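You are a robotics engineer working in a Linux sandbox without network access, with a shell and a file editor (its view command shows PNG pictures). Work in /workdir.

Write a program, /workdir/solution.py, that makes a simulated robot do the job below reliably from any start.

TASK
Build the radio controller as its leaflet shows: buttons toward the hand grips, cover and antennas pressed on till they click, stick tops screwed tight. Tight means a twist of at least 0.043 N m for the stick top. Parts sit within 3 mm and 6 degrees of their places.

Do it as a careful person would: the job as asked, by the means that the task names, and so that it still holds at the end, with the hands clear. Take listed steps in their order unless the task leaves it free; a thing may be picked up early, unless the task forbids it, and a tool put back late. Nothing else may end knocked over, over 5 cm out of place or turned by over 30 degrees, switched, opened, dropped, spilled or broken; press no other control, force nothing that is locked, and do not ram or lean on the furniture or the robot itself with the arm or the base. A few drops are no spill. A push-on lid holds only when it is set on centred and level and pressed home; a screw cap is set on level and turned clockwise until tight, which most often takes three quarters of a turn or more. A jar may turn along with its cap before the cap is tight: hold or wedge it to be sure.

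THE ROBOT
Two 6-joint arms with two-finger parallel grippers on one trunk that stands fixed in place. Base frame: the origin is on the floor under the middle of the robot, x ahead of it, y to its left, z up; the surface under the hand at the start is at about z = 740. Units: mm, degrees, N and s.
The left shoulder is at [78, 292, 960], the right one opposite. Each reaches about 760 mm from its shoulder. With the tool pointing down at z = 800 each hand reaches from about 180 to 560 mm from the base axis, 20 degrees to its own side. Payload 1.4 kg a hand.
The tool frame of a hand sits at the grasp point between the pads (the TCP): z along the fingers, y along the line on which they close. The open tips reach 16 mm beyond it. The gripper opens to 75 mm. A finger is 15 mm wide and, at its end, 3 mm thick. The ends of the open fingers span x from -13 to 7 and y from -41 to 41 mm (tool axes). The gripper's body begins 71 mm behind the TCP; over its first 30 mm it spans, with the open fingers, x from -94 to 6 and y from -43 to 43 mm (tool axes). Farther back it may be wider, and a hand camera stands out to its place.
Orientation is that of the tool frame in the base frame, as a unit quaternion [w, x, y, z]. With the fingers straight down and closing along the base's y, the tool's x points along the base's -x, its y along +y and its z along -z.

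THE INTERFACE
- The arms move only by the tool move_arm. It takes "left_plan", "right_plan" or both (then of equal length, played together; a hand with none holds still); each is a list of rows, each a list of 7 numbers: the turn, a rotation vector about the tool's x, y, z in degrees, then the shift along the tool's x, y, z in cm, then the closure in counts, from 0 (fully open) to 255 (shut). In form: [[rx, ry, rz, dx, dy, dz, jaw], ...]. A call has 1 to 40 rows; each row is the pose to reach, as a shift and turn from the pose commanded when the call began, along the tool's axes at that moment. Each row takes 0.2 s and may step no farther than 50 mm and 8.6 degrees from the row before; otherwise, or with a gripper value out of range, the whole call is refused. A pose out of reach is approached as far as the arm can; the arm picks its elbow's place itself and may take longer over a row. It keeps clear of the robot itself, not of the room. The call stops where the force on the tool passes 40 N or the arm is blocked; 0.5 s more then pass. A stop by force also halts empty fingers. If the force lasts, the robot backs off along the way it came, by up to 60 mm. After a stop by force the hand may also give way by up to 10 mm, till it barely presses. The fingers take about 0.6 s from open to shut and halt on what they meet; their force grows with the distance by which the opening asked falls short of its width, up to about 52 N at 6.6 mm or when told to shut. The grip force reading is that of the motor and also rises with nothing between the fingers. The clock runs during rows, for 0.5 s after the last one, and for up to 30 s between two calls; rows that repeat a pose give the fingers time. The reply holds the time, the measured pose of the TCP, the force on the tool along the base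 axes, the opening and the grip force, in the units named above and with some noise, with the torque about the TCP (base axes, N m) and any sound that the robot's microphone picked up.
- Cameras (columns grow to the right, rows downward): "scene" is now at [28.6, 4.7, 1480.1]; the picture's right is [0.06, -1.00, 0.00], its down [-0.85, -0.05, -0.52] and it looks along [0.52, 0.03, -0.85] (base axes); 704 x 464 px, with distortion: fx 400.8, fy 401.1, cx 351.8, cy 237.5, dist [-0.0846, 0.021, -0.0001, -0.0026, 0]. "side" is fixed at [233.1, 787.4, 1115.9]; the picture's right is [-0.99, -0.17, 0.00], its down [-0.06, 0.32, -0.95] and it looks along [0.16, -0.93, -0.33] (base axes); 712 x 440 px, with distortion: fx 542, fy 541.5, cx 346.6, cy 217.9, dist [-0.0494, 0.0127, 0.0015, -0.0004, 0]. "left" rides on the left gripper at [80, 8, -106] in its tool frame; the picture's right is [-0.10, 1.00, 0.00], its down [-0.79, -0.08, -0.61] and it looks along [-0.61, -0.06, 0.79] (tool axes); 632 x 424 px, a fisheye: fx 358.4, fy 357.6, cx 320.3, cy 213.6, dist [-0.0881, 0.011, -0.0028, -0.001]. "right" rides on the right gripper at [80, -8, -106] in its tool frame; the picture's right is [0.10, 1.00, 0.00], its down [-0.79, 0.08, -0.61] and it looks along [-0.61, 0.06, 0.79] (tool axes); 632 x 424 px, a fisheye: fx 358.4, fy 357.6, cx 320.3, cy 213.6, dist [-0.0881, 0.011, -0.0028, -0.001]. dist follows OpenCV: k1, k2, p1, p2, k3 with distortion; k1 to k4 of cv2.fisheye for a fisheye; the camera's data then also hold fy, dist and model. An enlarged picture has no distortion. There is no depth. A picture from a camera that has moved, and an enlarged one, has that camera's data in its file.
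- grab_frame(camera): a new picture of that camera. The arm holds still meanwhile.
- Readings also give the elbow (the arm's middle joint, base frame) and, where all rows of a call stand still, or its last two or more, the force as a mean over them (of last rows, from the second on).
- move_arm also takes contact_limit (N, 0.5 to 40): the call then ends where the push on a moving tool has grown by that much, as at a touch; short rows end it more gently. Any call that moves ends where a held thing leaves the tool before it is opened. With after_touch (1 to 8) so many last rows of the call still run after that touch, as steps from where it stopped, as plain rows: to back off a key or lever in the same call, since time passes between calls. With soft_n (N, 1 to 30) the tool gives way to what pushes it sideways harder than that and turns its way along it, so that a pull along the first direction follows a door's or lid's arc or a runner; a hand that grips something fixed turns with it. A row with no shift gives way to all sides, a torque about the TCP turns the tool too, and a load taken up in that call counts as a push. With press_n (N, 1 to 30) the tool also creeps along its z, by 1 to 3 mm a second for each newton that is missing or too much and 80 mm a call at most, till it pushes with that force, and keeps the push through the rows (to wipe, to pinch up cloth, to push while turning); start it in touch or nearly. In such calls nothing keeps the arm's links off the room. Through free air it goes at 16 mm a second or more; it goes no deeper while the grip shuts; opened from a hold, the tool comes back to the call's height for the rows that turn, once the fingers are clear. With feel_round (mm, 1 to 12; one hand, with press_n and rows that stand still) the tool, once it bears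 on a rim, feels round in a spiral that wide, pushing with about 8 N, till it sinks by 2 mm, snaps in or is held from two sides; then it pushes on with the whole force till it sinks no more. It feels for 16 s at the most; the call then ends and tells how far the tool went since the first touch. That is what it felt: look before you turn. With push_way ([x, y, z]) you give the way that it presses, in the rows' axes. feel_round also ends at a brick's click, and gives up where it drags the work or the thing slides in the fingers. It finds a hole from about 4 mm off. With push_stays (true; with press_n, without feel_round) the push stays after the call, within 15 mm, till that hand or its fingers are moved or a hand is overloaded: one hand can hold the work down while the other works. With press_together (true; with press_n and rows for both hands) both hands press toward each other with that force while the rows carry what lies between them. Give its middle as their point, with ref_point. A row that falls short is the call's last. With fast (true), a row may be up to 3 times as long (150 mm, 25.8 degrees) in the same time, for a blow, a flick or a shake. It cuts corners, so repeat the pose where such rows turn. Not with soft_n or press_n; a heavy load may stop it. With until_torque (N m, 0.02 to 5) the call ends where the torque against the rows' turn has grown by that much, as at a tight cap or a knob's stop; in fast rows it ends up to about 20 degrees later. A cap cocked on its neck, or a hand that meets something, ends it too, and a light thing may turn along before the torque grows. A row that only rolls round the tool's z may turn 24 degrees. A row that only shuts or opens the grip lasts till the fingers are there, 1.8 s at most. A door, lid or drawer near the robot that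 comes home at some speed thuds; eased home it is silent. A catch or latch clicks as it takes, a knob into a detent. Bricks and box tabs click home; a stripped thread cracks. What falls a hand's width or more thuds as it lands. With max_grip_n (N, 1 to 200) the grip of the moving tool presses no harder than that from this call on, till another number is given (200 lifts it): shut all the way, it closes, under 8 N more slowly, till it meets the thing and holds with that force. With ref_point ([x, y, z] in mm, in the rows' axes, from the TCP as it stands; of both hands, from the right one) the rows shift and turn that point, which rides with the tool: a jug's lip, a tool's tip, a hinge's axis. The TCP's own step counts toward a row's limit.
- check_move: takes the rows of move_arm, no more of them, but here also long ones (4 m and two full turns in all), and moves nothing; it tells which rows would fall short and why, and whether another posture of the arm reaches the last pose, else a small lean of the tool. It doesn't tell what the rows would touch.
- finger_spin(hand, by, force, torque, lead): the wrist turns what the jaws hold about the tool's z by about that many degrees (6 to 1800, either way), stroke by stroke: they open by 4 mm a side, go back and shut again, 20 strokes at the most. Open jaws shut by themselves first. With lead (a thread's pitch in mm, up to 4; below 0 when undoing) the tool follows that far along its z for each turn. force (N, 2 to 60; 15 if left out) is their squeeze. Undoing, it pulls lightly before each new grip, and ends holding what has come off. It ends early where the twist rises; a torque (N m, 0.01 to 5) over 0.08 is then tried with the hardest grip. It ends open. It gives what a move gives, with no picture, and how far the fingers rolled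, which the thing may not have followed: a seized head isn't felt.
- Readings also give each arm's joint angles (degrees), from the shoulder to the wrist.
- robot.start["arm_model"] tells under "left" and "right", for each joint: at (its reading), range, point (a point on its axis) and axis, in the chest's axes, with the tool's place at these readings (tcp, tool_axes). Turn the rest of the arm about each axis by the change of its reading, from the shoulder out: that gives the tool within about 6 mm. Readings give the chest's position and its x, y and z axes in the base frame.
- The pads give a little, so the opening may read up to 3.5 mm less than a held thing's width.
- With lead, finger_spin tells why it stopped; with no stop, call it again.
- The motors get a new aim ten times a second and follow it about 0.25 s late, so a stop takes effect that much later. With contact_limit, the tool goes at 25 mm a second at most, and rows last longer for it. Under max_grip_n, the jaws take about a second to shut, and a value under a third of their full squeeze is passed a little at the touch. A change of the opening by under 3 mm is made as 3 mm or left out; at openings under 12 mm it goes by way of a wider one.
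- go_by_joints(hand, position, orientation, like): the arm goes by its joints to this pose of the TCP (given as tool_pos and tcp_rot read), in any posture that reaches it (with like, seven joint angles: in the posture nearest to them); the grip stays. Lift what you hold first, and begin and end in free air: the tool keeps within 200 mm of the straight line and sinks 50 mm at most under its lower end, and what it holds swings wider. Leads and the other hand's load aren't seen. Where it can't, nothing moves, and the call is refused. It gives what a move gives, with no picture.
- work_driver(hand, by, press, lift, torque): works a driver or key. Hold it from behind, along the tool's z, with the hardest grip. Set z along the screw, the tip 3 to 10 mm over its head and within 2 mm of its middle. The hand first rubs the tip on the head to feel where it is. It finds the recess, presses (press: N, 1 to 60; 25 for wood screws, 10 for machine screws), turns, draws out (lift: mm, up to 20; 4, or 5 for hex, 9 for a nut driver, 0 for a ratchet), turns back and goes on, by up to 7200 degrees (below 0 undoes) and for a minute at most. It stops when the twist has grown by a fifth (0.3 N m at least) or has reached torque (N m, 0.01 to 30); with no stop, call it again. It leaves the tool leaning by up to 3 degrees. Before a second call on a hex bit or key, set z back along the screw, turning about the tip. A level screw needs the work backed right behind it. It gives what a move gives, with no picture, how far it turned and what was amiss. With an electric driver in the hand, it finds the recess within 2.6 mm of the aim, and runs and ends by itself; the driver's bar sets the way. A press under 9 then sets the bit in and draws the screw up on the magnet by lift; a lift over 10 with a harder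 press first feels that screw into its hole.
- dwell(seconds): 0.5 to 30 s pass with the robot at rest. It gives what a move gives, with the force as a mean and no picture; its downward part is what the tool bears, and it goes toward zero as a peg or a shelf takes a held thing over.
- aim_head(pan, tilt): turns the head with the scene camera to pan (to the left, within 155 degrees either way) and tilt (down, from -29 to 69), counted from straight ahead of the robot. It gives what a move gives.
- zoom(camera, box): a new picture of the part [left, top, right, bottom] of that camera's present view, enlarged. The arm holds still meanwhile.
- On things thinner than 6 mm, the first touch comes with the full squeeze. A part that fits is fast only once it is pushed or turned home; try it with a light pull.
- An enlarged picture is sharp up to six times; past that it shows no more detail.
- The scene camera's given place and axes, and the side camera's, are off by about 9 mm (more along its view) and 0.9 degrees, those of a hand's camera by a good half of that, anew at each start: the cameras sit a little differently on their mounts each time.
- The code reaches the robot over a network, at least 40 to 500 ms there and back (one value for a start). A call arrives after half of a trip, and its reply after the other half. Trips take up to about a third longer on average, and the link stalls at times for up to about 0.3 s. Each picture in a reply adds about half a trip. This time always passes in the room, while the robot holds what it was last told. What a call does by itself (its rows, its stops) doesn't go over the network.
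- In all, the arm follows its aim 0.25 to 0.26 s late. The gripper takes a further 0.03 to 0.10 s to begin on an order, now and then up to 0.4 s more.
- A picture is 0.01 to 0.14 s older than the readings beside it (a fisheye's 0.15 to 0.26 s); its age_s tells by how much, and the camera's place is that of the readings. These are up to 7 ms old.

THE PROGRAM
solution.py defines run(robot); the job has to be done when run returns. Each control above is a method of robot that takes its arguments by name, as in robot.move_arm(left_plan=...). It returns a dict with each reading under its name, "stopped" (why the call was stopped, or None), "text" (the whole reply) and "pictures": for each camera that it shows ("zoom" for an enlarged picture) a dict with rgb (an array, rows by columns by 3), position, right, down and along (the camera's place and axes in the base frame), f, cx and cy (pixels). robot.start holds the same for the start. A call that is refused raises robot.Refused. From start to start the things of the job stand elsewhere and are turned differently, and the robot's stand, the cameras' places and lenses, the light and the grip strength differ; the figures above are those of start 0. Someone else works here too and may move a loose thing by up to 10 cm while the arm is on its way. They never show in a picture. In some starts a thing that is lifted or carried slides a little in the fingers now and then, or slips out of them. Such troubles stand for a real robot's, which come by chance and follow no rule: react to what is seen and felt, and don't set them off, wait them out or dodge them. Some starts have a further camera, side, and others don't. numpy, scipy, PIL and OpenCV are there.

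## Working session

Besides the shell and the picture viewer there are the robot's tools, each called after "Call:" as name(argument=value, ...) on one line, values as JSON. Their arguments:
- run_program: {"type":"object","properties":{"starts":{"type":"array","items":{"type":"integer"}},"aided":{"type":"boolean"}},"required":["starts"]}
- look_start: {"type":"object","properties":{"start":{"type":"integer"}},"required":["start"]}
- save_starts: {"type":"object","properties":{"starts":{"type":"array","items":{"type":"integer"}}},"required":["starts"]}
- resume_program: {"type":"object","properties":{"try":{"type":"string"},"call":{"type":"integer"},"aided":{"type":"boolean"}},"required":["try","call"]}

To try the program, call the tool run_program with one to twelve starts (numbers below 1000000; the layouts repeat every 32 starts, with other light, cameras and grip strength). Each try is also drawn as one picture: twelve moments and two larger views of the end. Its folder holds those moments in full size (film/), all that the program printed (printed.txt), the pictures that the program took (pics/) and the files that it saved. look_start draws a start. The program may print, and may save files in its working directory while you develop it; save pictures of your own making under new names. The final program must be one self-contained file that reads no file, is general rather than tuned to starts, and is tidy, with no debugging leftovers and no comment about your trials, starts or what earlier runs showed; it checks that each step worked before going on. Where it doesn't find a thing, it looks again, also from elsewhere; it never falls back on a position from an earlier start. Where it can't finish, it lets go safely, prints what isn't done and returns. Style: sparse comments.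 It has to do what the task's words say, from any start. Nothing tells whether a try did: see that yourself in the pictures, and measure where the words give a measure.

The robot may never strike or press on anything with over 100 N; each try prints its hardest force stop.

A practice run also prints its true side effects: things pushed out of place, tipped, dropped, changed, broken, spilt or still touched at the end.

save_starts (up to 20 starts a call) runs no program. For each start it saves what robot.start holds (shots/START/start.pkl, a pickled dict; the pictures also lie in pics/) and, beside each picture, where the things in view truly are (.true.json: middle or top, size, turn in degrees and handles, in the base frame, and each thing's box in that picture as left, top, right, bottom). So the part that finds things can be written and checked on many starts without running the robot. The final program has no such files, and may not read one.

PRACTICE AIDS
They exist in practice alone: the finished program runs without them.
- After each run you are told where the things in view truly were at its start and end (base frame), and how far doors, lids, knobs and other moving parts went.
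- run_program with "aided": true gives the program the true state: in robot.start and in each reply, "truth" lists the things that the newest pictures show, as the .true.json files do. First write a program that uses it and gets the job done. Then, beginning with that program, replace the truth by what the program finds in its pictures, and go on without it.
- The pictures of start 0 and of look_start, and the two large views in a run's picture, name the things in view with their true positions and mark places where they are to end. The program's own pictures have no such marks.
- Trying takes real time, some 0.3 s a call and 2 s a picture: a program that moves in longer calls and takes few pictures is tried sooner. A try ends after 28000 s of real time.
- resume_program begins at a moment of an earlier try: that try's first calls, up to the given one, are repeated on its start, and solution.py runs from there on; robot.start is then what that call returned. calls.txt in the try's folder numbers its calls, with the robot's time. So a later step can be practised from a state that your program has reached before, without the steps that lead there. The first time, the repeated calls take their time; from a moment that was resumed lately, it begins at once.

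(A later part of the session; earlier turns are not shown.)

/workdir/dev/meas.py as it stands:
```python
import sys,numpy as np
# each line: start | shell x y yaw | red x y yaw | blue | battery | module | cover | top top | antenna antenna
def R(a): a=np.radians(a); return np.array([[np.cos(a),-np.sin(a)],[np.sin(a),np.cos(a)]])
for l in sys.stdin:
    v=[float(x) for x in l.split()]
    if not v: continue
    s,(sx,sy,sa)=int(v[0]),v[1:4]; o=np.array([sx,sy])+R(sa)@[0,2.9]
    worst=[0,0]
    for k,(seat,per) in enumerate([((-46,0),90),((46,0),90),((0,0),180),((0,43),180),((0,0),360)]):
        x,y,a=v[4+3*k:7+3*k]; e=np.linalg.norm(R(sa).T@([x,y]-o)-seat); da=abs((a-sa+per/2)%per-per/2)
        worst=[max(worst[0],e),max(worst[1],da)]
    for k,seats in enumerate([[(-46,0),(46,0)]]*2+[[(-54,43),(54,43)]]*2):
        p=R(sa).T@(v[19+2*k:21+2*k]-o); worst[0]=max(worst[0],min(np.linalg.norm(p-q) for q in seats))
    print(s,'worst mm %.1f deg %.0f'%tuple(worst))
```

Call:
run_program(starts=[361,362,363,371,372,373,374,375,376,377,378,382])

```text
start 361: the program ran to its end; ended at 1045 s after 662 calls; force stops 0; side effects: none; picture: runs/031_start361/film.png
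truly, at the start (base frame, mm): controller shell middle [419.0, 230.0, 752.0], turned -145.0 degrees; red stick gimbal middle [245.0, 323.0, 762.0], turned 39.0 degrees; blue stick gimbal middle [292.0, 281.0, 762.0], turned 121.0 degrees; yellow controller battery middle [515.0, -11.0, 750.0], turned -62.0 degrees; orange radio module middle [594.0, 28.0, 753.0], turned 59.0 degrees; stick top middle [671.0, 181.0, 749.0], turned 148.0 degrees; stick top middle [227.0, 223.0, 749.0], turned 93.0 degrees; white face cover middle [348.0, 97.0, 747.0], turned -41.0 degrees; black rod antenna middle [515.0, 126.0, 790.0], turned -32.0 degrees; black rod antenna middle [560.0, 98.0, 790.0], turned -32.0 degrees; antenna peg strip middle [537.0, 112.0, 748.0], turned -32.0 degrees; radio controller leaflet middle [571.0, 450.0, 873.0], turned -42.0 degrees; brass thumb nut middle [232.0, 600.0, 746.0], turned -45.0 degrees
truly, at the end (base frame, mm): controller shell middle [419.0, 230.0, 752.0], turned -145.0 degrees; red stick gimbal middle [459.0, 254.0, 767.0], turned 33.0 degrees; blue stick gimbal middle [383.0, 202.0, 767.0], turned 123.0 degrees; yellow controller battery middle [421.0, 228.0, 755.0], turned 34.0 degrees; orange radio module middle [445.0, 193.0, 758.0], turned 35.0 degrees; stick top middle [459.0, 254.0, 790.0], turned -155.0 degrees; stick top middle [383.0, 202.0, 790.0], turned -88.0 degrees; white face cover middle [421.0, 228.0, 763.0], turned -145.0 degrees; black rod antenna middle [490.0, 223.0, 798.0], turned 133.0 degrees; black rod antenna middle [401.0, 162.0, 798.0], turned -32.0 degrees; brass thumb nut middle [232.0, 600.0, 746.0], turned -45.0 degrees; radio controller leaflet middle [571.0, 450.0, 873.0], turned -42.0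 degrees; brass thumb nut middle [278.0, 646.0, 746.0], turned -45.0 degrees; red dust cap middle [331.0, 699.0, 747.0], turned -45.0 degrees; antenna peg strip middle [537.0, 112.0, 748.0], turned -32.0 degrees; orange cell grid middle [151.0, 695.0, 744.0], turned -45.0 degrees
red gimbal: things have been moved
red gimbal: left arm: stopped in row 5 (left hand): the held thing left the tool
The controller is built.

start 362: the program ran to its end; ended at 1171 s after 592 calls; force stops 0; side effects: none; picture: runs/031_start362/film.png
truly, at the start (base frame, mm): controller shell middle [444.0, 68.0, 752.0], turned -39.0 degrees; red stick gimbal middle [324.0, 154.0, 762.0], turned 124.0 degrees; blue stick gimbal middle [381.0, 215.0, 762.0], turned 34.0 degrees; yellow controller battery middle [556.0, -25.0, 750.0], turned 34.0 degrees; orange radio module middle [498.0, -170.0, 753.0], turned -57.0 degrees; stick top middle [520.0, 143.0, 749.0], turned -168.0 degrees; stick top middle [393.0, -123.0, 749.0], turned 54.0 degrees; white face cover middle [271.0, 61.0, 747.0], turned -37.0 degrees; black rod antenna middle [630.0, 31.0, 790.0], turned -45.0 degrees; black rod antenna middle [668.0, -7.0, 790.0], turned -45.0 degrees; radio controller leaflet middle [618.0, 305.0, 873.0], turned -32.0 degrees; brass thumb nut middle [232.0, 458.0, 746.0], turned -45.0 degrees; antenna peg strip middle [649.0, 12.0, 748.0], turned -45.0 degrees; brass thumb nut middle [278.0, 504.0, 746.0], turned -45.0 degrees
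truly, at the end (base frame, mm): controller shell middle [444.0, 68.0, 752.0], turned -40.0 degrees; red stick gimbal middle [411.0, 100.0, 767.0], turned 139.0 degrees; blue stick gimbal middle [482.0, 41.0, 767.0], turned 139.0 degrees; orange radio module middle [473.0, 103.0, 758.0], turned -40.0 degrees; stick top middle [411.0, 100.0, 790.0], turned 130.0 degrees; stick top middle [482.0, 41.0, 790.0], turned 38.0 degrees; white face cover middle [446.0, 71.0, 763.0], turned -40.0 degrees; black rod antenna middle [432.0, 138.0, 798.0], turned 16.0 degrees; black rod antenna middle [515.0, 69.0, 798.0], turned -135.0 degrees; brass thumb nut middle [232.0, 458.0, 746.0], turned -45.0 degrees; brass thumb nut middle [278.0, 504.0, 746.0], turned -45.0 degrees; red dust cap middle [331.0, 557.0, 747.0], turned -45.0 degrees; orange cell grid middle [150.0, 554.0, 744.0], turned -45.0 degrees; blue contact board middle [228.0, 632.0, 744.0], turned -45.0 degrees; radio controller leaflet middle [618.0, 305.0, 873.0], turned -32.0 degrees; grey pack lid middle [292.0, 695.0, 748.0], turned -45.0 degrees
red gimbal: things have been moved
The controller is built.

start 363: the program ran to its end; ended at 1132 s after 569 calls; force stops 0; side effects: none; picture: runs/031_start363/film.png
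truly, at the start (base frame, mm): controller shell middle [427.0, 155.0, 752.0], turned -43.0 degrees; red stick gimbal middle [312.0, 334.0, 762.0], turned 44.0 degrees; blue stick gimbal middle [258.0, 157.0, 762.0], turned 29.0 degrees; yellow controller battery middle [512.0, 64.0, 750.0], turned 123.0 degrees; orange radio module middle [484.0, 238.0, 753.0], turned 139.0 degrees; stick top middle [593.0, -29.0, 749.0], turned 37.0 degrees; stick top middle [403.0, -61.0, 749.0], turned 64.0 degrees; white face cover middle [327.0, 47.0, 747.0], turned -52.0 degrees; black rod antenna middle [606.0, 54.0, 790.0], turned -39.0 degrees; black rod antenna middle [648.0, 20.0, 790.0], turned -39.0 degrees; radio controller leaflet middle [595.0, 387.0, 873.0], turned -35.0 degrees; brass thumb nut middle [232.0, 529.0, 746.0], turned -45.0 degrees; antenna peg strip middle [627.0, 37.0, 748.0], turned -39.0 degrees; brass thumb nut middle [278.0, 575.0, 746.0], turned -45.0 degrees; red dust cap middle [331.0, 628.0, 747.0], turned -45.0 degrees
truly, at the end (base frame, mm): controller shell middle [426.0, 156.0, 752.0], turned -43.0 degrees; red stick gimbal middle [395.0, 189.0, 767.0], turned -44.0 degrees; blue stick gimbal middle [462.0, 127.0, 767.0], turned 136.0 degrees; yellow controller battery middle [429.0, 158.0, 755.0], turned 137.0 degrees; orange radio module middle [457.0, 189.0, 758.0], turned 137.0 degrees; stick top middle [462.0, 127.0, 790.0], turned 51.0 degrees; stick top middle [395.0, 189.0, 790.0], turned 33.0 degrees; white face cover middle [429.0, 158.0, 763.0], turned -43.0 degrees; black rod antenna middle [418.0, 226.0, 798.0], turned 66.0 degrees; black rod antenna middle [497.0, 153.0, 798.0], turned 51.0 degrees; brass thumb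 nut middle [232.0, 529.0, 746.0], turned -45.0 degrees; brass thumb nut middle [278.0, 575.0, 746.0], turned -45.0 degrees; radio controller leaflet middle [595.0, 387.0, 873.0], turned -35.0 degrees; red dust cap middle [331.0, 628.0, 747.0], turned -45.0 degrees; orange cell grid middle [151.0, 624.0, 744.0], turned -45.0 degrees; blue contact board middle [228.0, 702.0, 744.0], turned -45.0 degrees
The controller is built.

start 371: the program ran to its end; ended at 1103 s after 714 calls; force stops 0; side effects: none; picture: runs/031_start371/film.png
truly, at the start (base frame, mm): controller shell middle [428.0, 178.0, 752.0], turned 15.0 degrees; red stick gimbal middle [230.0, 282.0, 762.0], turned -97.0 degrees; blue stick gimbal middle [394.0, 339.0, 762.0], turned -38.0 degrees; yellow controller battery middle [457.0, -102.0, 750.0], turned 79.0 degrees; orange radio module middle [496.0, -42.0, 753.0], turned -127.0 degrees; stick top middle [553.0, -178.0, 749.0], turned 44.0 degrees; stick top middle [682.0, 31.0, 749.0], turned 51.0 degrees; white face cover middle [319.0, 48.0, 747.0], turned 122.0 degrees; black rod antenna middle [531.0, 30.0, 790.0], turned -29.0 degrees; black rod antenna middle [578.0, 4.0, 790.0], turned -29.0 degrees; antenna peg strip middle [555.0, 17.0, 748.0], turned -29.0 degrees; brass thumb nut middle [232.0, 529.0, 746.0], turned -45.0 degrees; brass thumb nut middle [278.0, 575.0, 746.0], turned -45.0 degrees; radio controller leaflet middle [682.0, 291.0, 873.0], turned -48.0 degrees; red dust cap middle [331.0, 628.0, 747.0], turned -45.0 degrees
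truly, at the end (base frame, mm): controller shell middle [427.0, 179.0, 752.0], turned 13.0 degrees; red stick gimbal middle [382.0, 172.0, 767.0], turned -78.0 degrees; blue stick gimbal middle [471.0, 192.0, 767.0], turned 12.0 degrees; yellow controller battery middle [427.0, 182.0, 755.0], turned 13.0 degrees; orange radio module middle [417.0, 223.0, 758.0], turned -167.0 degrees; stick top middle [471.0, 192.0, 790.0], turned 29.0 degrees; stick top middle [382.0, 172.0, 790.0], turned 2.0 degrees; white face cover middle [426.0, 182.0, 763.0], turned 13.0 degrees; black rod antenna middle [364.0, 212.0, 798.0], turned -14.0 degrees; black rod antenna middle [470.0, 236.0, 798.0], turned -89.0 degrees; brass thumb nut middle [232.0, 529.0, 746.0], turned -45.0 degrees; brass thumb nut middle [278.0, 575.0, 746.0], turned -45.0 degrees; red dust cap middle [331.0, 628.0, 747.0], turned -45.0 degrees; orange cell grid middle [150.0, 624.0, 744.0], turned -45.0 degrees; blue contact board middle [228.0, 702.0, 744.0], turned -45.0 degrees; radio controller leaflet middle [682.0, 291.0, 873.0], turned -48.0 degrees
cover: things have been moved
The controller is built.

start 372: the program ran to its end; ended at 1027 s after 639 calls; force stops 0; side effects: none; picture: runs/031_start372/film.png
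truly, at the start (base frame, mm): controller shell middle [434.0, 64.0, 752.0], turned 131.0 degrees; red stick gimbal middle [229.0, 58.0, 762.0], turned 68.0 degrees; blue stick gimbal middle [301.0, 173.0, 762.0], turned -30.0 degrees; yellow controller battery middle [500.0, -148.0, 750.0], turned 148.0 degrees; orange radio module middle [592.0, 52.0, 753.0], turned 129.0 degrees; stick top middle [565.0, -209.0, 749.0], turned 51.0 degrees; stick top middle [721.0, -22.0, 749.0], turned 169.0 degrees; white face cover middle [320.0, -22.0, 747.0], turned -47.0 degrees; black rod antenna middle [505.0, -53.0, 790.0], turned -19.0 degrees; black rod antenna middle [556.0, -71.0, 790.0], turned -19.0 degrees; radio controller leaflet middle [595.0, 283.0, 873.0], turned -51.0 degrees; antenna peg strip middle [531.0, -62.0, 748.0], turned -19.0 degrees; brass thumb nut middle [232.0, 458.0, 746.0], turned -45.0 degrees; brass thumb nut middle [278.0, 504.0, 746.0], turned -45.0 degrees; red dust cap middle [331.0, 557.0, 747.0], turned -45.0 degrees
truly, at the end (base frame, mm): controller shell middle [433.0, 64.0, 752.0], turned 131.0 degrees; red stick gimbal middle [461.0, 27.0, 767.0], turned -140.0 degrees; blue stick gimbal middle [401.0, 96.0, 767.0], turned -50.0 degrees; yellow controller battery middle [431.0, 62.0, 755.0], turned 131.0 degrees; orange radio module middle [399.0, 34.0, 758.0], turned 131.0 degrees; stick top middle [461.0, 27.0, 790.0], turned -145.0 degrees; stick top middle [401.0, 96.0, 790.0], turned -118.0 degrees; white face cover middle [431.0, 62.0, 763.0], turned 131.0 degrees; black rod antenna middle [434.0, -7.0, 798.0], turned -4.0 degrees; black rod antenna middle [363.0, 74.0, 798.0], turned -139.0 degrees; brass thumb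 nut middle [232.0, 458.0, 746.0], turned -45.0 degrees; brass thumb nut middle [278.0, 504.0, 746.0], turned -45.0 degrees; red dust cap middle [331.0, 557.0, 747.0], turned -45.0 degrees; orange cell grid middle [150.0, 554.0, 744.0], turned -45.0 degrees; radio controller leaflet middle [595.0, 283.0, 873.0], turned -51.0 degrees; blue contact board middle [228.0, 632.0, 744.0], turned -45.0 degrees
red gimbal: things have been moved
The controller is built.

start 373: the program ran to its end; ended at 990 s after 616 calls; force stops 0; side effects: none; picture: runs/031_start373/film.png
truly, at the start (base frame, mm): controller shell middle [398.0, 147.0, 752.0], turned -54.0 degrees; red stick gimbal middle [199.0, 166.0, 762.0], turned 10.0 degrees; blue stick gimbal middle [233.0, 335.0, 762.0], turned -37.0 degrees; yellow controller battery middle [480.0, -35.0, 750.0], turned 84.0 degrees; orange radio module middle [428.0, -130.0, 753.0], turned -113.0 degrees; stick top middle [595.0, -40.0, 749.0], turned 125.0 degrees; stick top middle [526.0, -161.0, 749.0], turned 145.0 degrees; white face cover middle [334.0, -42.0, 747.0], turned 116.0 degrees; black rod antenna middle [489.0, 53.0, 790.0], turned -42.0 degrees; black rod antenna middle [529.0, 17.0, 790.0], turned -42.0 degrees; antenna peg strip middle [509.0, 35.0, 748.0], turned -42.0 degrees; radio controller leaflet middle [641.0, 266.0, 873.0], turned -57.0 degrees; brass thumb nut middle [197.0, 494.0, 746.0], turned -45.0 degrees; brass thumb nut middle [243.0, 540.0, 746.0], turned -45.0 degrees; red dust cap middle [296.0, 593.0, 747.0], turned -45.0 degrees
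truly, at the end (base frame, mm): controller shell middle [397.0, 147.0, 752.0], turned -55.0 degrees; red stick gimbal middle [374.0, 186.0, 767.0], turned 34.0 degrees; blue stick gimbal middle [426.0, 111.0, 767.0], turned -56.0 degrees; yellow controller battery middle [400.0, 149.0, 755.0], turned 125.0 degrees; orange radio module middle [435.0, 173.0, 758.0], turned 125.0 degrees; stick top middle [374.0, 186.0, 790.0], turned 123.0 degrees; stick top middle [426.0, 111.0, 790.0], turned 174.0 degrees; white face cover middle [400.0, 149.0, 763.0], turned -55.0 degrees; black rod antenna middle [404.0, 218.0, 798.0], turned 93.0 degrees; black rod antenna middle [466.0, 129.0, 798.0], turned -27.0 degrees; brass thumb nut middle [197.0, 494.0, 746.0], turned -45.0 degrees; brass thumb nut middle [243.0, 540.0, 746.0], turned -45.0 degrees; red dust cap middle [296.0, 593.0, 747.0], turned -45.0 degrees; orange cell grid middle [115.0, 589.0, 744.0], turned -45.0 degrees; blue contact board middle [193.0, 667.0, 744.0], turned -45.0 degrees; radio controller leaflet middle [641.0, 266.0, 873.0], turned -57.0 degrees
The controller is built.

start 374: the program ran to its end; ended at 1071 s after 665 calls; force stops 0; side effects: none; picture: runs/031_start374/film.png
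truly, at the start (base frame, mm): controller shell middle [400.0, 154.0, 752.0], turned -41.0 degrees; red stick gimbal middle [239.0, 221.0, 762.0], turned 152.0 degrees; blue stick gimbal middle [542.0, 81.0, 762.0], turned 54.0 degrees; yellow controller battery middle [521.0, -86.0, 750.0], turned -50.0 degrees; orange radio module middle [623.0, -36.0, 753.0], turned -46.0 degrees; stick top middle [469.0, -26.0, 749.0], turned 52.0 degrees; stick top middle [635.0, 9.0, 749.0], turned 175.0 degrees; white face cover middle [282.0, 68.0, 747.0], turned 112.0 degrees; black rod antenna middle [501.0, 27.0, 790.0], turned -47.0 degrees; black rod antenna middle [538.0, -12.0, 790.0], turned -47.0 degrees; radio controller leaflet middle [621.0, 258.0, 873.0], turned -38.0 degrees; antenna peg strip middle [520.0, 8.0, 748.0], turned -47.0 degrees
truly, at the end (base frame, mm): controller shell middle [400.0, 154.0, 752.0], turned -41.0 degrees; red stick gimbal middle [367.0, 187.0, 767.0], turned 137.0 degrees; blue stick gimbal middle [436.0, 126.0, 767.0], turned 47.0 degrees; yellow controller battery middle [402.0, 156.0, 755.0], turned -41.0 degrees; orange radio module middle [430.0, 188.0, 758.0], turned -41.0 degrees; stick top middle [367.0, 187.0, 790.0], turned 98.0 degrees; stick top middle [436.0, 126.0, 790.0], turned 174.0 degrees; white face cover middle [402.0, 156.0, 763.0], turned -41.0 degrees; black rod antenna middle [471.0, 153.0, 798.0], turned 103.0 degrees; black rod antenna middle [390.0, 224.0, 798.0], turned 179.0 degrees; brass thumb nut middle [161.0, 529.0, 746.0], turned -45.0 degrees; brass thumb nut middle [207.0, 575.0, 746.0], turned -45.0 degrees; red dust cap middle [260.0, 628.0, 747.0], turned -45.0 degrees; radio controller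 leaflet middle [621.0, 258.0, 873.0], turned -38.0 degrees; orange cell grid middle [80.0, 624.0, 744.0], turned -45.0 degrees; antenna peg strip middle [520.0, 8.0, 748.0], turned -47.0 degrees
blue gimbal: things have been moved
The controller is built.

start 375: the program ran to its end; ended at 963 s after 566 calls; force stops 0; side effects: none; picture: runs/031_start375/film.png
truly, at the start (base frame, mm): controller shell middle [425.0, -209.0, 752.0], turned -74.0 degrees; red stick gimbal middle [393.0, -67.0, 762.0], turned 117.0 degrees; blue stick gimbal middle [331.0, 6.0, 762.0], turned 17.0 degrees; yellow controller battery middle [427.0, -501.0, 750.0], turned -64.0 degrees; orange radio module middle [257.0, -319.0, 753.0], turned 117.0 degrees; stick top middle [324.0, -443.0, 749.0], turned -57.0 degrees; stick top middle [271.0, -379.0, 749.0], turned 72.0 degrees; white face cover middle [278.0, -196.0, 747.0], turned -101.0 degrees; black rod antenna middle [385.0, -367.0, 790.0], turned -82.0 degrees; black rod antenna middle [393.0, -421.0, 790.0], turned -82.0 degrees; antenna peg strip middle [389.0, -394.0, 748.0], turned -82.0 degrees; brass thumb nut middle [538.0, 210.0, 746.0], turned -90.0 degrees
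truly, at the end (base frame, mm): controller shell middle [425.0, -209.0, 752.0], turned -75.0 degrees; red stick gimbal middle [415.0, -164.0, 767.0], turned -166.0 degrees; blue stick gimbal middle [440.0, -252.0, 767.0], turned 14.0 degrees; yellow controller battery middle [427.0, -208.0, 755.0], turned -74.0 degrees; orange radio module middle [469.0, -196.0, 758.0], turned 105.0 degrees; stick top middle [440.0, -252.0, 790.0], turned 91.0 degrees; stick top middle [415.0, -164.0, 790.0], turned -154.0 degrees; white face cover middle [428.0, -208.0, 763.0], turned -74.0 degrees; black rod antenna middle [455.0, -144.0, 798.0], turned -82.0 degrees; black rod antenna middle [484.0, -248.0, 798.0], turned -142.0 degrees; antenna peg strip middle [389.0, -394.0, 748.0], turned -82.0 degrees; brass thumb nut middle [538.0, 210.0, 746.0], turned -90.0 degrees; orange cell grid middle [548.0, 335.0, 744.0], turned -90.0 degrees; brass thumb nut middle [603.0, 210.0, 746.0], turned -90.0 degrees
battery: right arm: stopped in row 22 (right hand): the held thing left the tool
The controller is built.

start 376: the program ran to its end; ended at 1141 s after 607 calls; force stops 0; side effects: none; picture: runs/031_start376/film.png
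truly, at the start (base frame, mm): controller shell middle [463.0, 107.0, 752.0], turned -45.0 degrees; red stick gimbal middle [362.0, 225.0, 762.0], turned 48.0 degrees; blue stick gimbal middle [289.0, 301.0, 762.0], turned -142.0 degrees; yellow controller battery middle [480.0, 245.0, 750.0], turned -161.0 degrees; orange radio module middle [602.0, -107.0, 753.0], turned -115.0 degrees; stick top middle [455.0, -130.0, 749.0], turned -14.0 degrees; stick top middle [351.0, 63.0, 749.0], turned -147.0 degrees; white face cover middle [463.0, -51.0, 747.0], turned -43.0 degrees; black rod antenna middle [623.0, 70.0, 790.0], turned -23.0 degrees; black rod antenna middle [673.0, 49.0, 790.0], turned -23.0 degrees; brass thumb nut middle [267.0, 494.0, 746.0], turned -45.0 degrees; brass thumb nut middle [313.0, 540.0, 746.0], turned -45.0 degrees; antenna peg strip middle [648.0, 59.0, 748.0], turned -23.0 degrees
truly, at the end (base frame, mm): controller shell middle [463.0, 107.0, 752.0], turned -46.0 degrees; red stick gimbal middle [433.0, 142.0, 767.0], turned -47.0 degrees; blue stick gimbal middle [498.0, 76.0, 767.0], turned 43.0 degrees; yellow controller battery middle [465.0, 110.0, 755.0], turned 134.0 degrees; orange radio module middle [496.0, 139.0, 758.0], turned -46.0 degrees; stick top middle [498.0, 76.0, 790.0], turned 60.0 degrees; stick top middle [433.0, 142.0, 790.0], turned -58.0 degrees; white face cover middle [466.0, 109.0, 763.0], turned -46.0 degrees; black rod antenna middle [459.0, 178.0, 798.0], turned -8.0 degrees; black rod antenna middle [534.0, 101.0, 798.0], turned 22.0 degrees; brass thumb nut middle [267.0, 494.0, 746.0], turned -45.0 degrees; brass thumb nut middle [313.0, 540.0, 746.0], turned -45.0 degrees; orange cell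 grid middle [186.0, 589.0, 744.0], turned -45.0 degrees; red dust cap middle [366.0, 593.0, 747.0], turned -45.0 degrees; blue contact board middle [264.0, 667.0, 744.0], turned -45.0 degrees; grey pack lid middle [327.0, 730.0, 748.0], turned -45.0 degrees
radio module: things have been moved
The controller is built.

start 377: the program ran to its end; ended at 1076 s after 660 calls; force stops 0; side effects: none; picture: runs/031_start377/film.png
truly, at the start (base frame, mm): controller shell middle [400.0, 120.0, 752.0], turned 179.0 degrees; red stick gimbal middle [280.0, 205.0, 762.0], turned -114.0 degrees; blue stick gimbal middle [260.0, 318.0, 762.0], turned 69.0 degrees; yellow controller battery middle [483.0, -186.0, 750.0], turned 12.0 degrees; orange radio module middle [431.0, -79.0, 753.0], turned -4.0 degrees; stick top middle [497.0, 15.0, 749.0], turned 111.0 degrees; stick top middle [479.0, -102.0, 749.0], turned 159.0 degrees; white face cover middle [301.0, -17.0, 747.0], turned -40.0 degrees; black rod antenna middle [580.0, 85.0, 790.0], turned -66.0 degrees; black rod antenna middle [602.0, 36.0, 790.0], turned -66.0 degrees; radio controller leaflet middle [638.0, 245.0, 873.0], turned -41.0 degrees; brass thumb nut middle [196.0, 494.0, 746.0], turned -45.0 degrees; antenna peg strip middle [591.0, 61.0, 748.0], turned -66.0 degrees; brass thumb nut middle [242.0, 540.0, 746.0], turned -45.0 degrees; red dust cap middle [295.0, 593.0, 747.0], turned -45.0 degrees
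truly, at the end (base frame, mm): controller shell middle [400.0, 121.0, 752.0], turned 178.0 degrees; red stick gimbal middle [446.0, 116.0, 767.0], turned -3.0 degrees; blue stick gimbal middle [354.0, 119.0, 767.0], turned -93.0 degrees; yellow controller battery middle [400.0, 117.0, 755.0], turned 178.0 degrees; orange radio module middle [399.0, 75.0, 758.0], turned -2.0 degrees; stick top middle [445.0, 116.0, 790.0], turned 168.0 degrees; stick top middle [354.0, 119.0, 790.0], turned -158.0 degrees; white face cover middle [400.0, 118.0, 763.0], turned 178.0 degrees; black rod antenna middle [452.0, 73.0, 798.0], turned -35.0 degrees; black rod antenna middle [344.0, 76.0, 798.0], turned -65.0 degrees; brass thumb nut middle [196.0, 494.0, 746.0], turned -45.0 degrees; brass thumb nut middle [242.0, 540.0, 746.0], turned -45.0 degrees; red dust cap middle [295.0, 593.0, 747.0], turned -45.0 degrees; orange cell grid middle [115.0, 589.0, 744.0], turned -45.0 degrees; blue contact board middle [193.0, 667.0, 744.0], turned -45.0 degrees; radio controller leaflet middle [638.0, 245.0, 873.0], turned -41.0 degrees
blue gimbal: left arm: stopped in row 8 (left hand): the held thing left the tool
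The controller is built.

start 378: the program ran to its end; ended at 1111 s after 646 calls; force stops 0; side effects: none; picture: runs/031_start378/film.png
truly, at the start (base frame, mm): controller shell middle [434.0, 168.0, 752.0], turned -44.0 degrees; red stick gimbal middle [225.0, 276.0, 762.0], turned 69.0 degrees; blue stick gimbal middle [675.0, 43.0, 762.0], turned -175.0 degrees; yellow controller battery middle [510.0, -92.0, 750.0], turned -77.0 degrees; orange radio module middle [467.0, -56.0, 753.0], turned -151.0 degrees; stick top middle [274.0, 130.0, 749.0], turned -131.0 degrees; stick top middle [552.0, -155.0, 749.0], turned -22.0 degrees; white face cover middle [391.0, 51.0, 747.0], turned -51.0 degrees; black rod antenna middle [580.0, 24.0, 790.0], turned -40.0 degrees; black rod antenna middle [621.0, -11.0, 790.0], turned -40.0 degrees; antenna peg strip middle [601.0, 6.0, 748.0], turned -40.0 degrees
truly, at the end (base frame, mm): controller shell middle [434.0, 168.0, 752.0], turned -44.0 degrees; red stick gimbal middle [403.0, 202.0, 767.0], turned 135.0 degrees; blue stick gimbal middle [470.0, 138.0, 767.0], turned 135.0 degrees; yellow controller battery middle [437.0, 170.0, 755.0], turned -44.0 degrees; orange radio module middle [466.0, 201.0, 758.0], turned -44.0 degrees; stick top middle [403.0, 202.0, 790.0], turned 138.0 degrees; stick top middle [470.0, 138.0, 790.0], turned 157.0 degrees; white face cover middle [436.0, 170.0, 763.0], turned -44.0 degrees; black rod antenna middle [505.0, 164.0, 798.0], turned 4.0 degrees; black rod antenna middle [427.0, 239.0, 798.0], turned -84.0 degrees; brass thumb nut middle [232.0, 529.0, 746.0], turned -45.0 degrees; brass thumb nut middle [278.0, 575.0, 746.0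], turned -45.0 degrees; radio controller leaflet middle [591.0, 343.0, 873.0], turned -49.0 degrees; red dust cap middle [331.0, 628.0, 747.0], turned -45.0 degrees; orange cell grid middle [151.0, 624.0, 744.0], turned -45.0 degrees; blue contact board middle [228.0, 702.0, 744.0], turned -45.0 degrees
The controller is built.

start 382: the program ran to its end; ended at 1284 s after 643 calls; force stops 0; side effects: none; picture: runs/031_start382/film.png
truly, at the start (base frame, mm): controller shell middle [440.0, 34.0, 752.0], turned -45.0 degrees; red stick gimbal middle [304.0, 246.0, 762.0], turned -65.0 degrees; blue stick gimbal middle [501.0, 177.0, 762.0], turned 60.0 degrees; yellow controller battery middle [522.0, -131.0, 750.0], turned 17.0 degrees; orange radio module middle [485.0, -252.0, 753.0], turned -27.0 degrees; stick top middle [691.0, -23.0, 749.0], turned -151.0 degrees; stick top middle [311.0, 109.0, 749.0], turned 93.0 degrees; white face cover middle [390.0, -64.0, 747.0], turned -45.0 degrees; black rod antenna middle [589.0, 29.0, 790.0], turned -42.0 degrees; black rod antenna middle [629.0, -7.0, 790.0], turned -42.0 degrees; brass thumb nut middle [267.0, 423.0, 746.0], turned -45.0 degrees; antenna peg strip middle [609.0, 11.0, 748.0], turned -42.0 degrees; brass thumb nut middle [313.0, 469.0, 746.0], turned -45.0 degrees; radio controller leaflet middle [683.0, 242.0, 873.0], turned -38.0 degrees
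truly, at the end (base frame, mm): controller shell middle [440.0, 34.0, 752.0], turned -46.0 degrees; red stick gimbal middle [410.0, 69.0, 767.0], turned -47.0 degrees; blue stick gimbal middle [474.0, 3.0, 767.0], turned 43.0 degrees; yellow controller battery middle [442.0, 36.0, 755.0], turned 134.0 degrees; orange radio module middle [473.0, 66.0, 758.0], turned 134.0 degrees; stick top middle [474.0, 3.0, 790.0], turned -92.0 degrees; stick top middle [410.0, 69.0, 790.0], turned -89.0 degrees; white face cover middle [442.0, 36.0, 763.0], turned -46.0 degrees; black rod antenna middle [435.0, 105.0, 798.0], turned 64.0 degrees; black rod antenna middle [511.0, 28.0, 798.0], turned 2.0 degrees; brass thumb nut middle [267.0, 423.0, 746.0], turned -45.0 degrees; brass thumb nut middle [313.0, 469.0, 746.0], turned -45.0 degrees; orange cell grid middle [186.0, 518.0, 744.0], turned -45.0 degrees; red dust cap middle [366.0, 522.0, 747.0], turned -45.0 degrees; blue contact board middle [264.0, 596.0, 744.0], turned -45.0 degrees; grey pack lid middle [327.0, 660.0, 748.0], turned -45.0 degrees
red gimbal: things have been moved
The controller is built.
```

View /workdir/runs/031_start362/film.png

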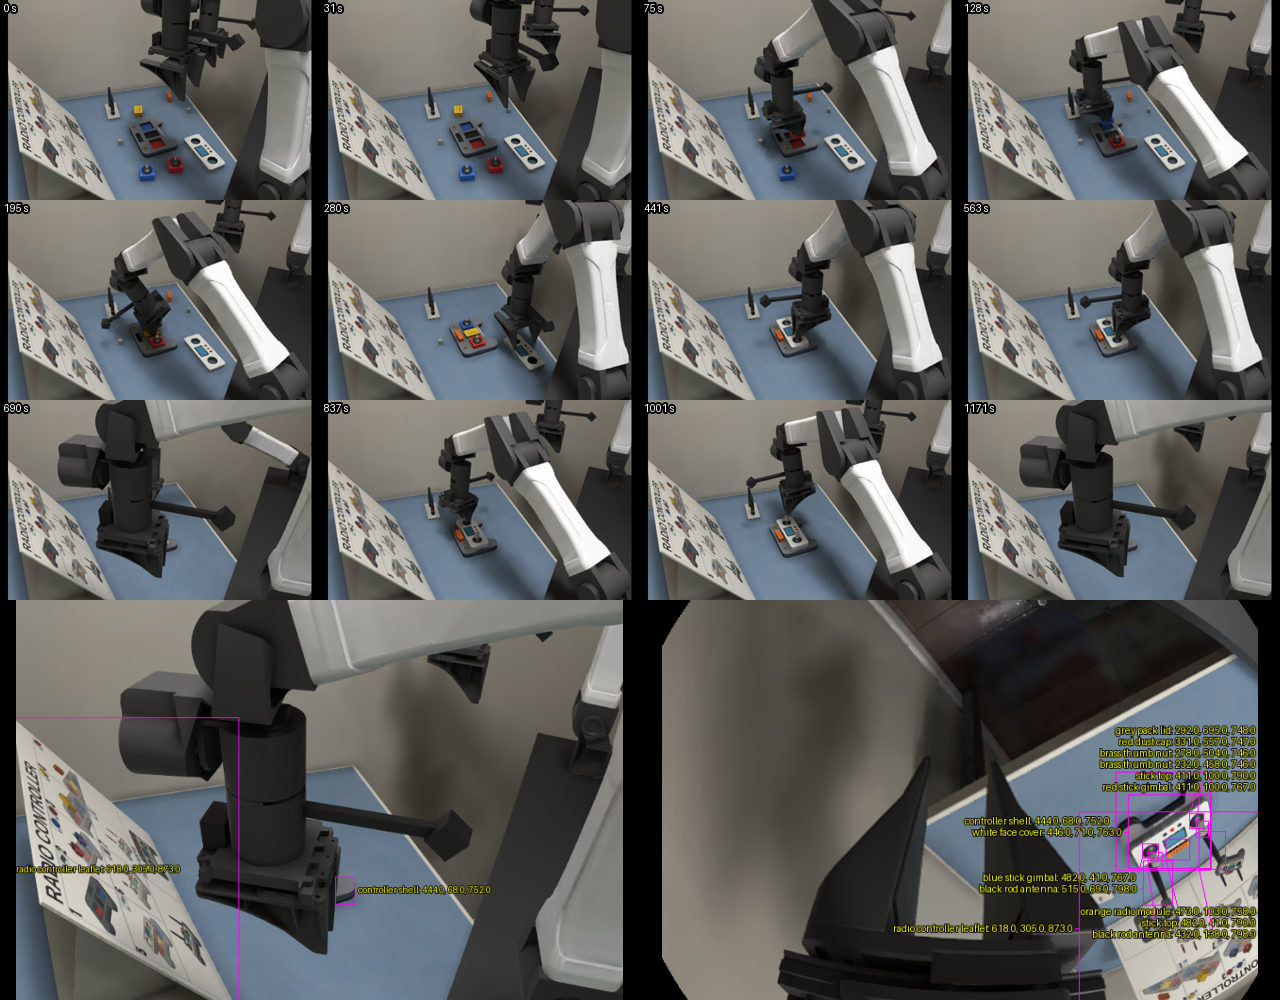

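```bash
cd /workdir/dev; cat pm.py; ls ../runs/031_start362/pics | grep png | wc -l; ls ../runs/031_start362/pics | grep png | sed -n '60,130p' | tr '\n' ' '; head -3 ../runs/031_start362/calls.txt | cut -c1-200
python meas.py <<'E'
361 419 230 -145 459 254 33 383 202 123 421 228 34 445 193 35 421 228 -145 459 254 383 202 490 223 401 162
362 444 68 -40 411 100 139 482 41 139 446 70 -40 473 103 -40 446 71 -40 411 100 482 41 432 138 515 69
363 426 156 -43 395 189 -44 462 127 136 429 158 137 457 189 137 429 158 -43 462 127 395 189 418 226 497 153
371 427 179 13 382 172 -78 471 192 12 427 182 13 417 223 -167 426 182 13 471 192 382 172 364 212 470 236
372 433 64 131 461 27 -140 401 96 -50 431 62 131 399 34 131 431 62 131 461 27 401 96 434 -7 363 74
373 397 147 -55 374 186 34 426 111 -56 400 149 125 435 173 125 400 149 -55 374 186 426 111 404 218 466 129
374 400 154 -41 367 187 137 436 126 47 402 156 -41 430 188 -41 402 156 -41 367 187 436 126 471 153 390 224
375 425 -209 -75 415 -164 -166 440 -252 14 427 -208 -74 469 -196 105 428 -208 -74 440 -252 415 -164 455 -144 484 -248
376 463 107 -46 433 142 -47 498 76 43 465 110 134 496 139 -46 466 109 -46 498 76 433 142 459 178 534 101
377 400 121 178 446 116 -3 354 119 -93 400 117 178 399 75 -2 400 118 178 445 116 354 119 452 73 344 76
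378 434 168 -44 403 202 135 470 138 135 437 170 -44 466 201 -44 436 170 -44 403 202 470 138 505 164 427 239
382 440 34 -46 410 69 -47 474 3 43 442 36 134 473 66 134 442 36 -46 474 3 410 69 435 105 511 28
E
echo "(362: battery entry is a placeholder, not reported)"
```

```text
# pm.py out.png RUN names... : montage of a run's own pictures
import sys,cv2,glob,numpy as np
ims=[]
for k in sys.argv[3:]:
    f=glob.glob(f'/workdir/runs/{sys.argv[2]}/pics/{int(k):03d}_*.png')[0]; im=cv2.imread(f); s=400/max(im.shape); im=cv2.resize(im,None,fx=s,fy=s,interpolation=cv2.INTER_AREA)
    o=np.zeros((400,400,3),np.uint8); o[:im.shape[0],:im.shape[1]]=im; cv2.putText(o,f.split('/')[-1],(3,14),0,0.45,(0,255,255)); ims.append(o)
n=min(4,len(ims)); ims+=[0*ims[0]]*(-len(ims)%n)
cv2.imwrite('/workdir/view/'+sys.argv[1],np.vstack([np.hstack(ims[i:i+n]) for i in range(0,len(ims),n)]))
184
121_zoom.png 123_zoom.png 126_zoom.png 128_zoom.png 130_zoom.png 135_zoom.png 141_zoom.png 142_scene.png 148_left.png 149_zoom.png 151_zoom.png 153_zoom.png 157_zoom.png 163_zoom.png 165_zoom.png 167_zoom.png 169_zoom.png 174_zoom.png 179_zoom.png 181_scene.png 189_right.png 190_zoom.png 192_zoom.png 194_zoom.png 198_zoom.png 203_zoom.png 205_zoom.png 208_zoom.png 211_zoom.png 215_zoom.png 221_zoom.png 222_scene.png 230_left.png 231_zoom.png 233_zoom.png 235_zoom.png 238_zoom.png 244_zoom.png 246_zoom.png 248_zoom.png 250_zoom.png 260_zoom.png 261_scene.png 266_left.png 267_zoom.png 269_zoom.png 271_zoom.png 275_zoom.png 280_zoom.png 282_zoom.png 284_zoom.png 287_zoom.png 291_zoom.png 296_zoom.png 297_scene.png 302_left.png 303_zoom.png 305_zoom.png 307_zoom.png 319_zoom.png 331_zoom.png 344_zoom.png 356_zoom.png 379_zoom.png 385_zoom.png 392_zoom.png 398_zoom.png 402_zoom.png 403_scene.png 410_right.png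 411_zoom.png 1 0.3 s zoom
2 1.0 s zoom
3 1.7 s grab_frame
361 worst mm 0.8 deg 2
362 worst mm 1.0 deg 1
363 worst mm 1.0 deg 1
371 worst mm 0.8 deg 1
372 worst mm 0.9 deg 1
373 worst mm 1.1 deg 1
374 worst mm 0.7 deg 2
375 worst mm 1.5 deg 1
376 worst mm 1.1 deg 1
377 worst mm 1.1 deg 1
378 worst mm 1.0 deg 1
382 worst mm 1.1 deg 1
(362: battery entry is a placeholder, not reported)
```

```bash
cd /workdir/dev; last=$(ls ../runs/031_start362/pics | grep png | sort -n | tail -1 | cut -d_ -f1); python pm.py a.png 031_start362 179 221 260 $last; cmp ../solution.py sol_030.py && cmp ../solution.py ../runs/031_start362/solution.py && echo "final file = tested file"; grep -n "#" ../solution.py | cut -c1-150; grep -n "print(\|open(\|truth\|pickle" ../solution.py
```

```text
final file = tested file
19:# ---------------------------------------------------------------- geometry
109:# -------------------------------------------------------------- kinematics
152:# ------------------------------------------------------------------ shapes
291:# Hue, its sure and its farthest deviation, its least and its sure saturation.
422:# A finger from its tip backward: z, x of its slanted edge, thickness.
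491:# ------------------------------------------------------------------ vision
660:            # Neighbouring points share their errors, so that all together count as a few.
700:# ------------------------------------------------------------------ belief
735:    # Reach that is left unused, as an arm that is stretched straight keeps swinging.
868:# ------------------------------------------------------------------- world
875:# How far a thing's height and lean may be off, in mm and degrees.
980:# -------------------------------------------------------------------- eyes
982:# Colour of the patch that gives a thing away, its least and greatest width, and its height.
1298:# -------------------------------------------------------------- free space
1300:# Points of the gripper, each with the distance that the controller keeps between it and the robot's base plate.
1303:# Ways to bend a path, in degrees round the arm's base and in mm away from it.
1305:# How far the hand may go beyond the mat's edge, behind which there may be a wall.
1443:# ------------------------------------------------------------------ motion
1445:# How far a joint's aim has to lead it before it moves, in degrees.
1447:# N m for each degree between a joint and its aim.
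1488:            # In free air, what the joints miss beyond their friction is the load's weight or an error of the aim.
1574:# ---------------------------------------------------------------- planning
1576:# Sides to pinch as (heading, width), heights for the fingers' lowest point, and how high the pinched wall is.
1581:# How far from its foot a part is pinched when it lies on its side.
1585:# How far the hand may lean sideways to fetch a part that it can't get otherwise.
1808:# --------------------------------------------------------------------- job
1811:# Pushes in N, tried one after another.
1813:# Grip in N on a stick top, and the twist in N m that it must show, with a margin for the joints' friction.
1815:# The cost of a way above which it is worth setting other parts aside.
2152:                # A twist that drags the whole controller round counts double.
2235:                # A round part that fell right over its stem or peg has likely landed on it.
2258:                print(f'{self.step.title}: {trouble}')
2285:        print(f'Stopped: {reason}.')
2289:        print(f'Not done: {todo}.' if todo else 'The controller is built.')
```

View /workdir/view/a.png

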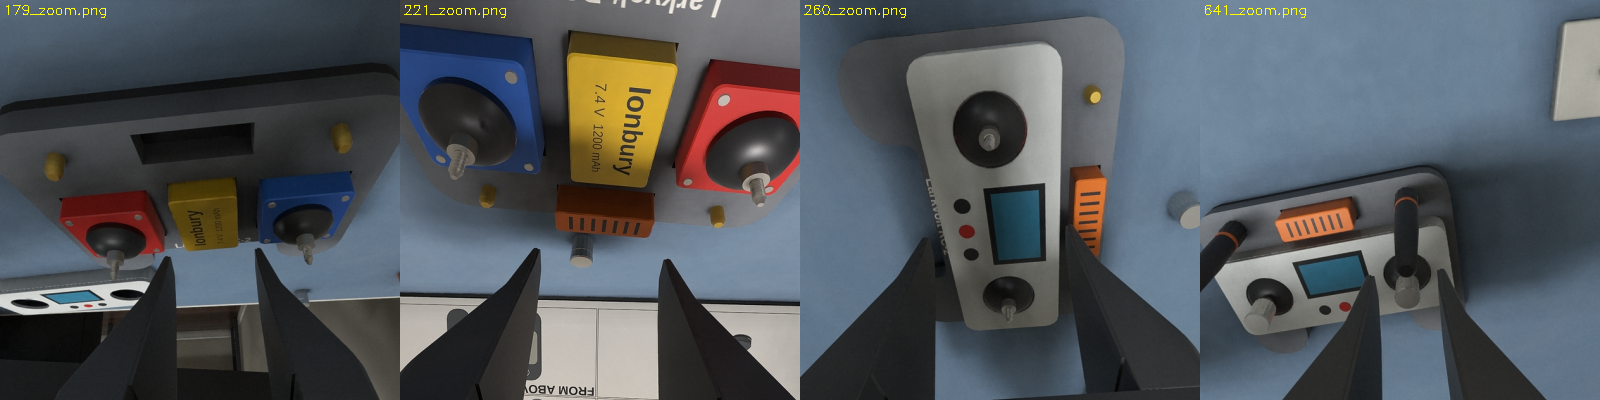

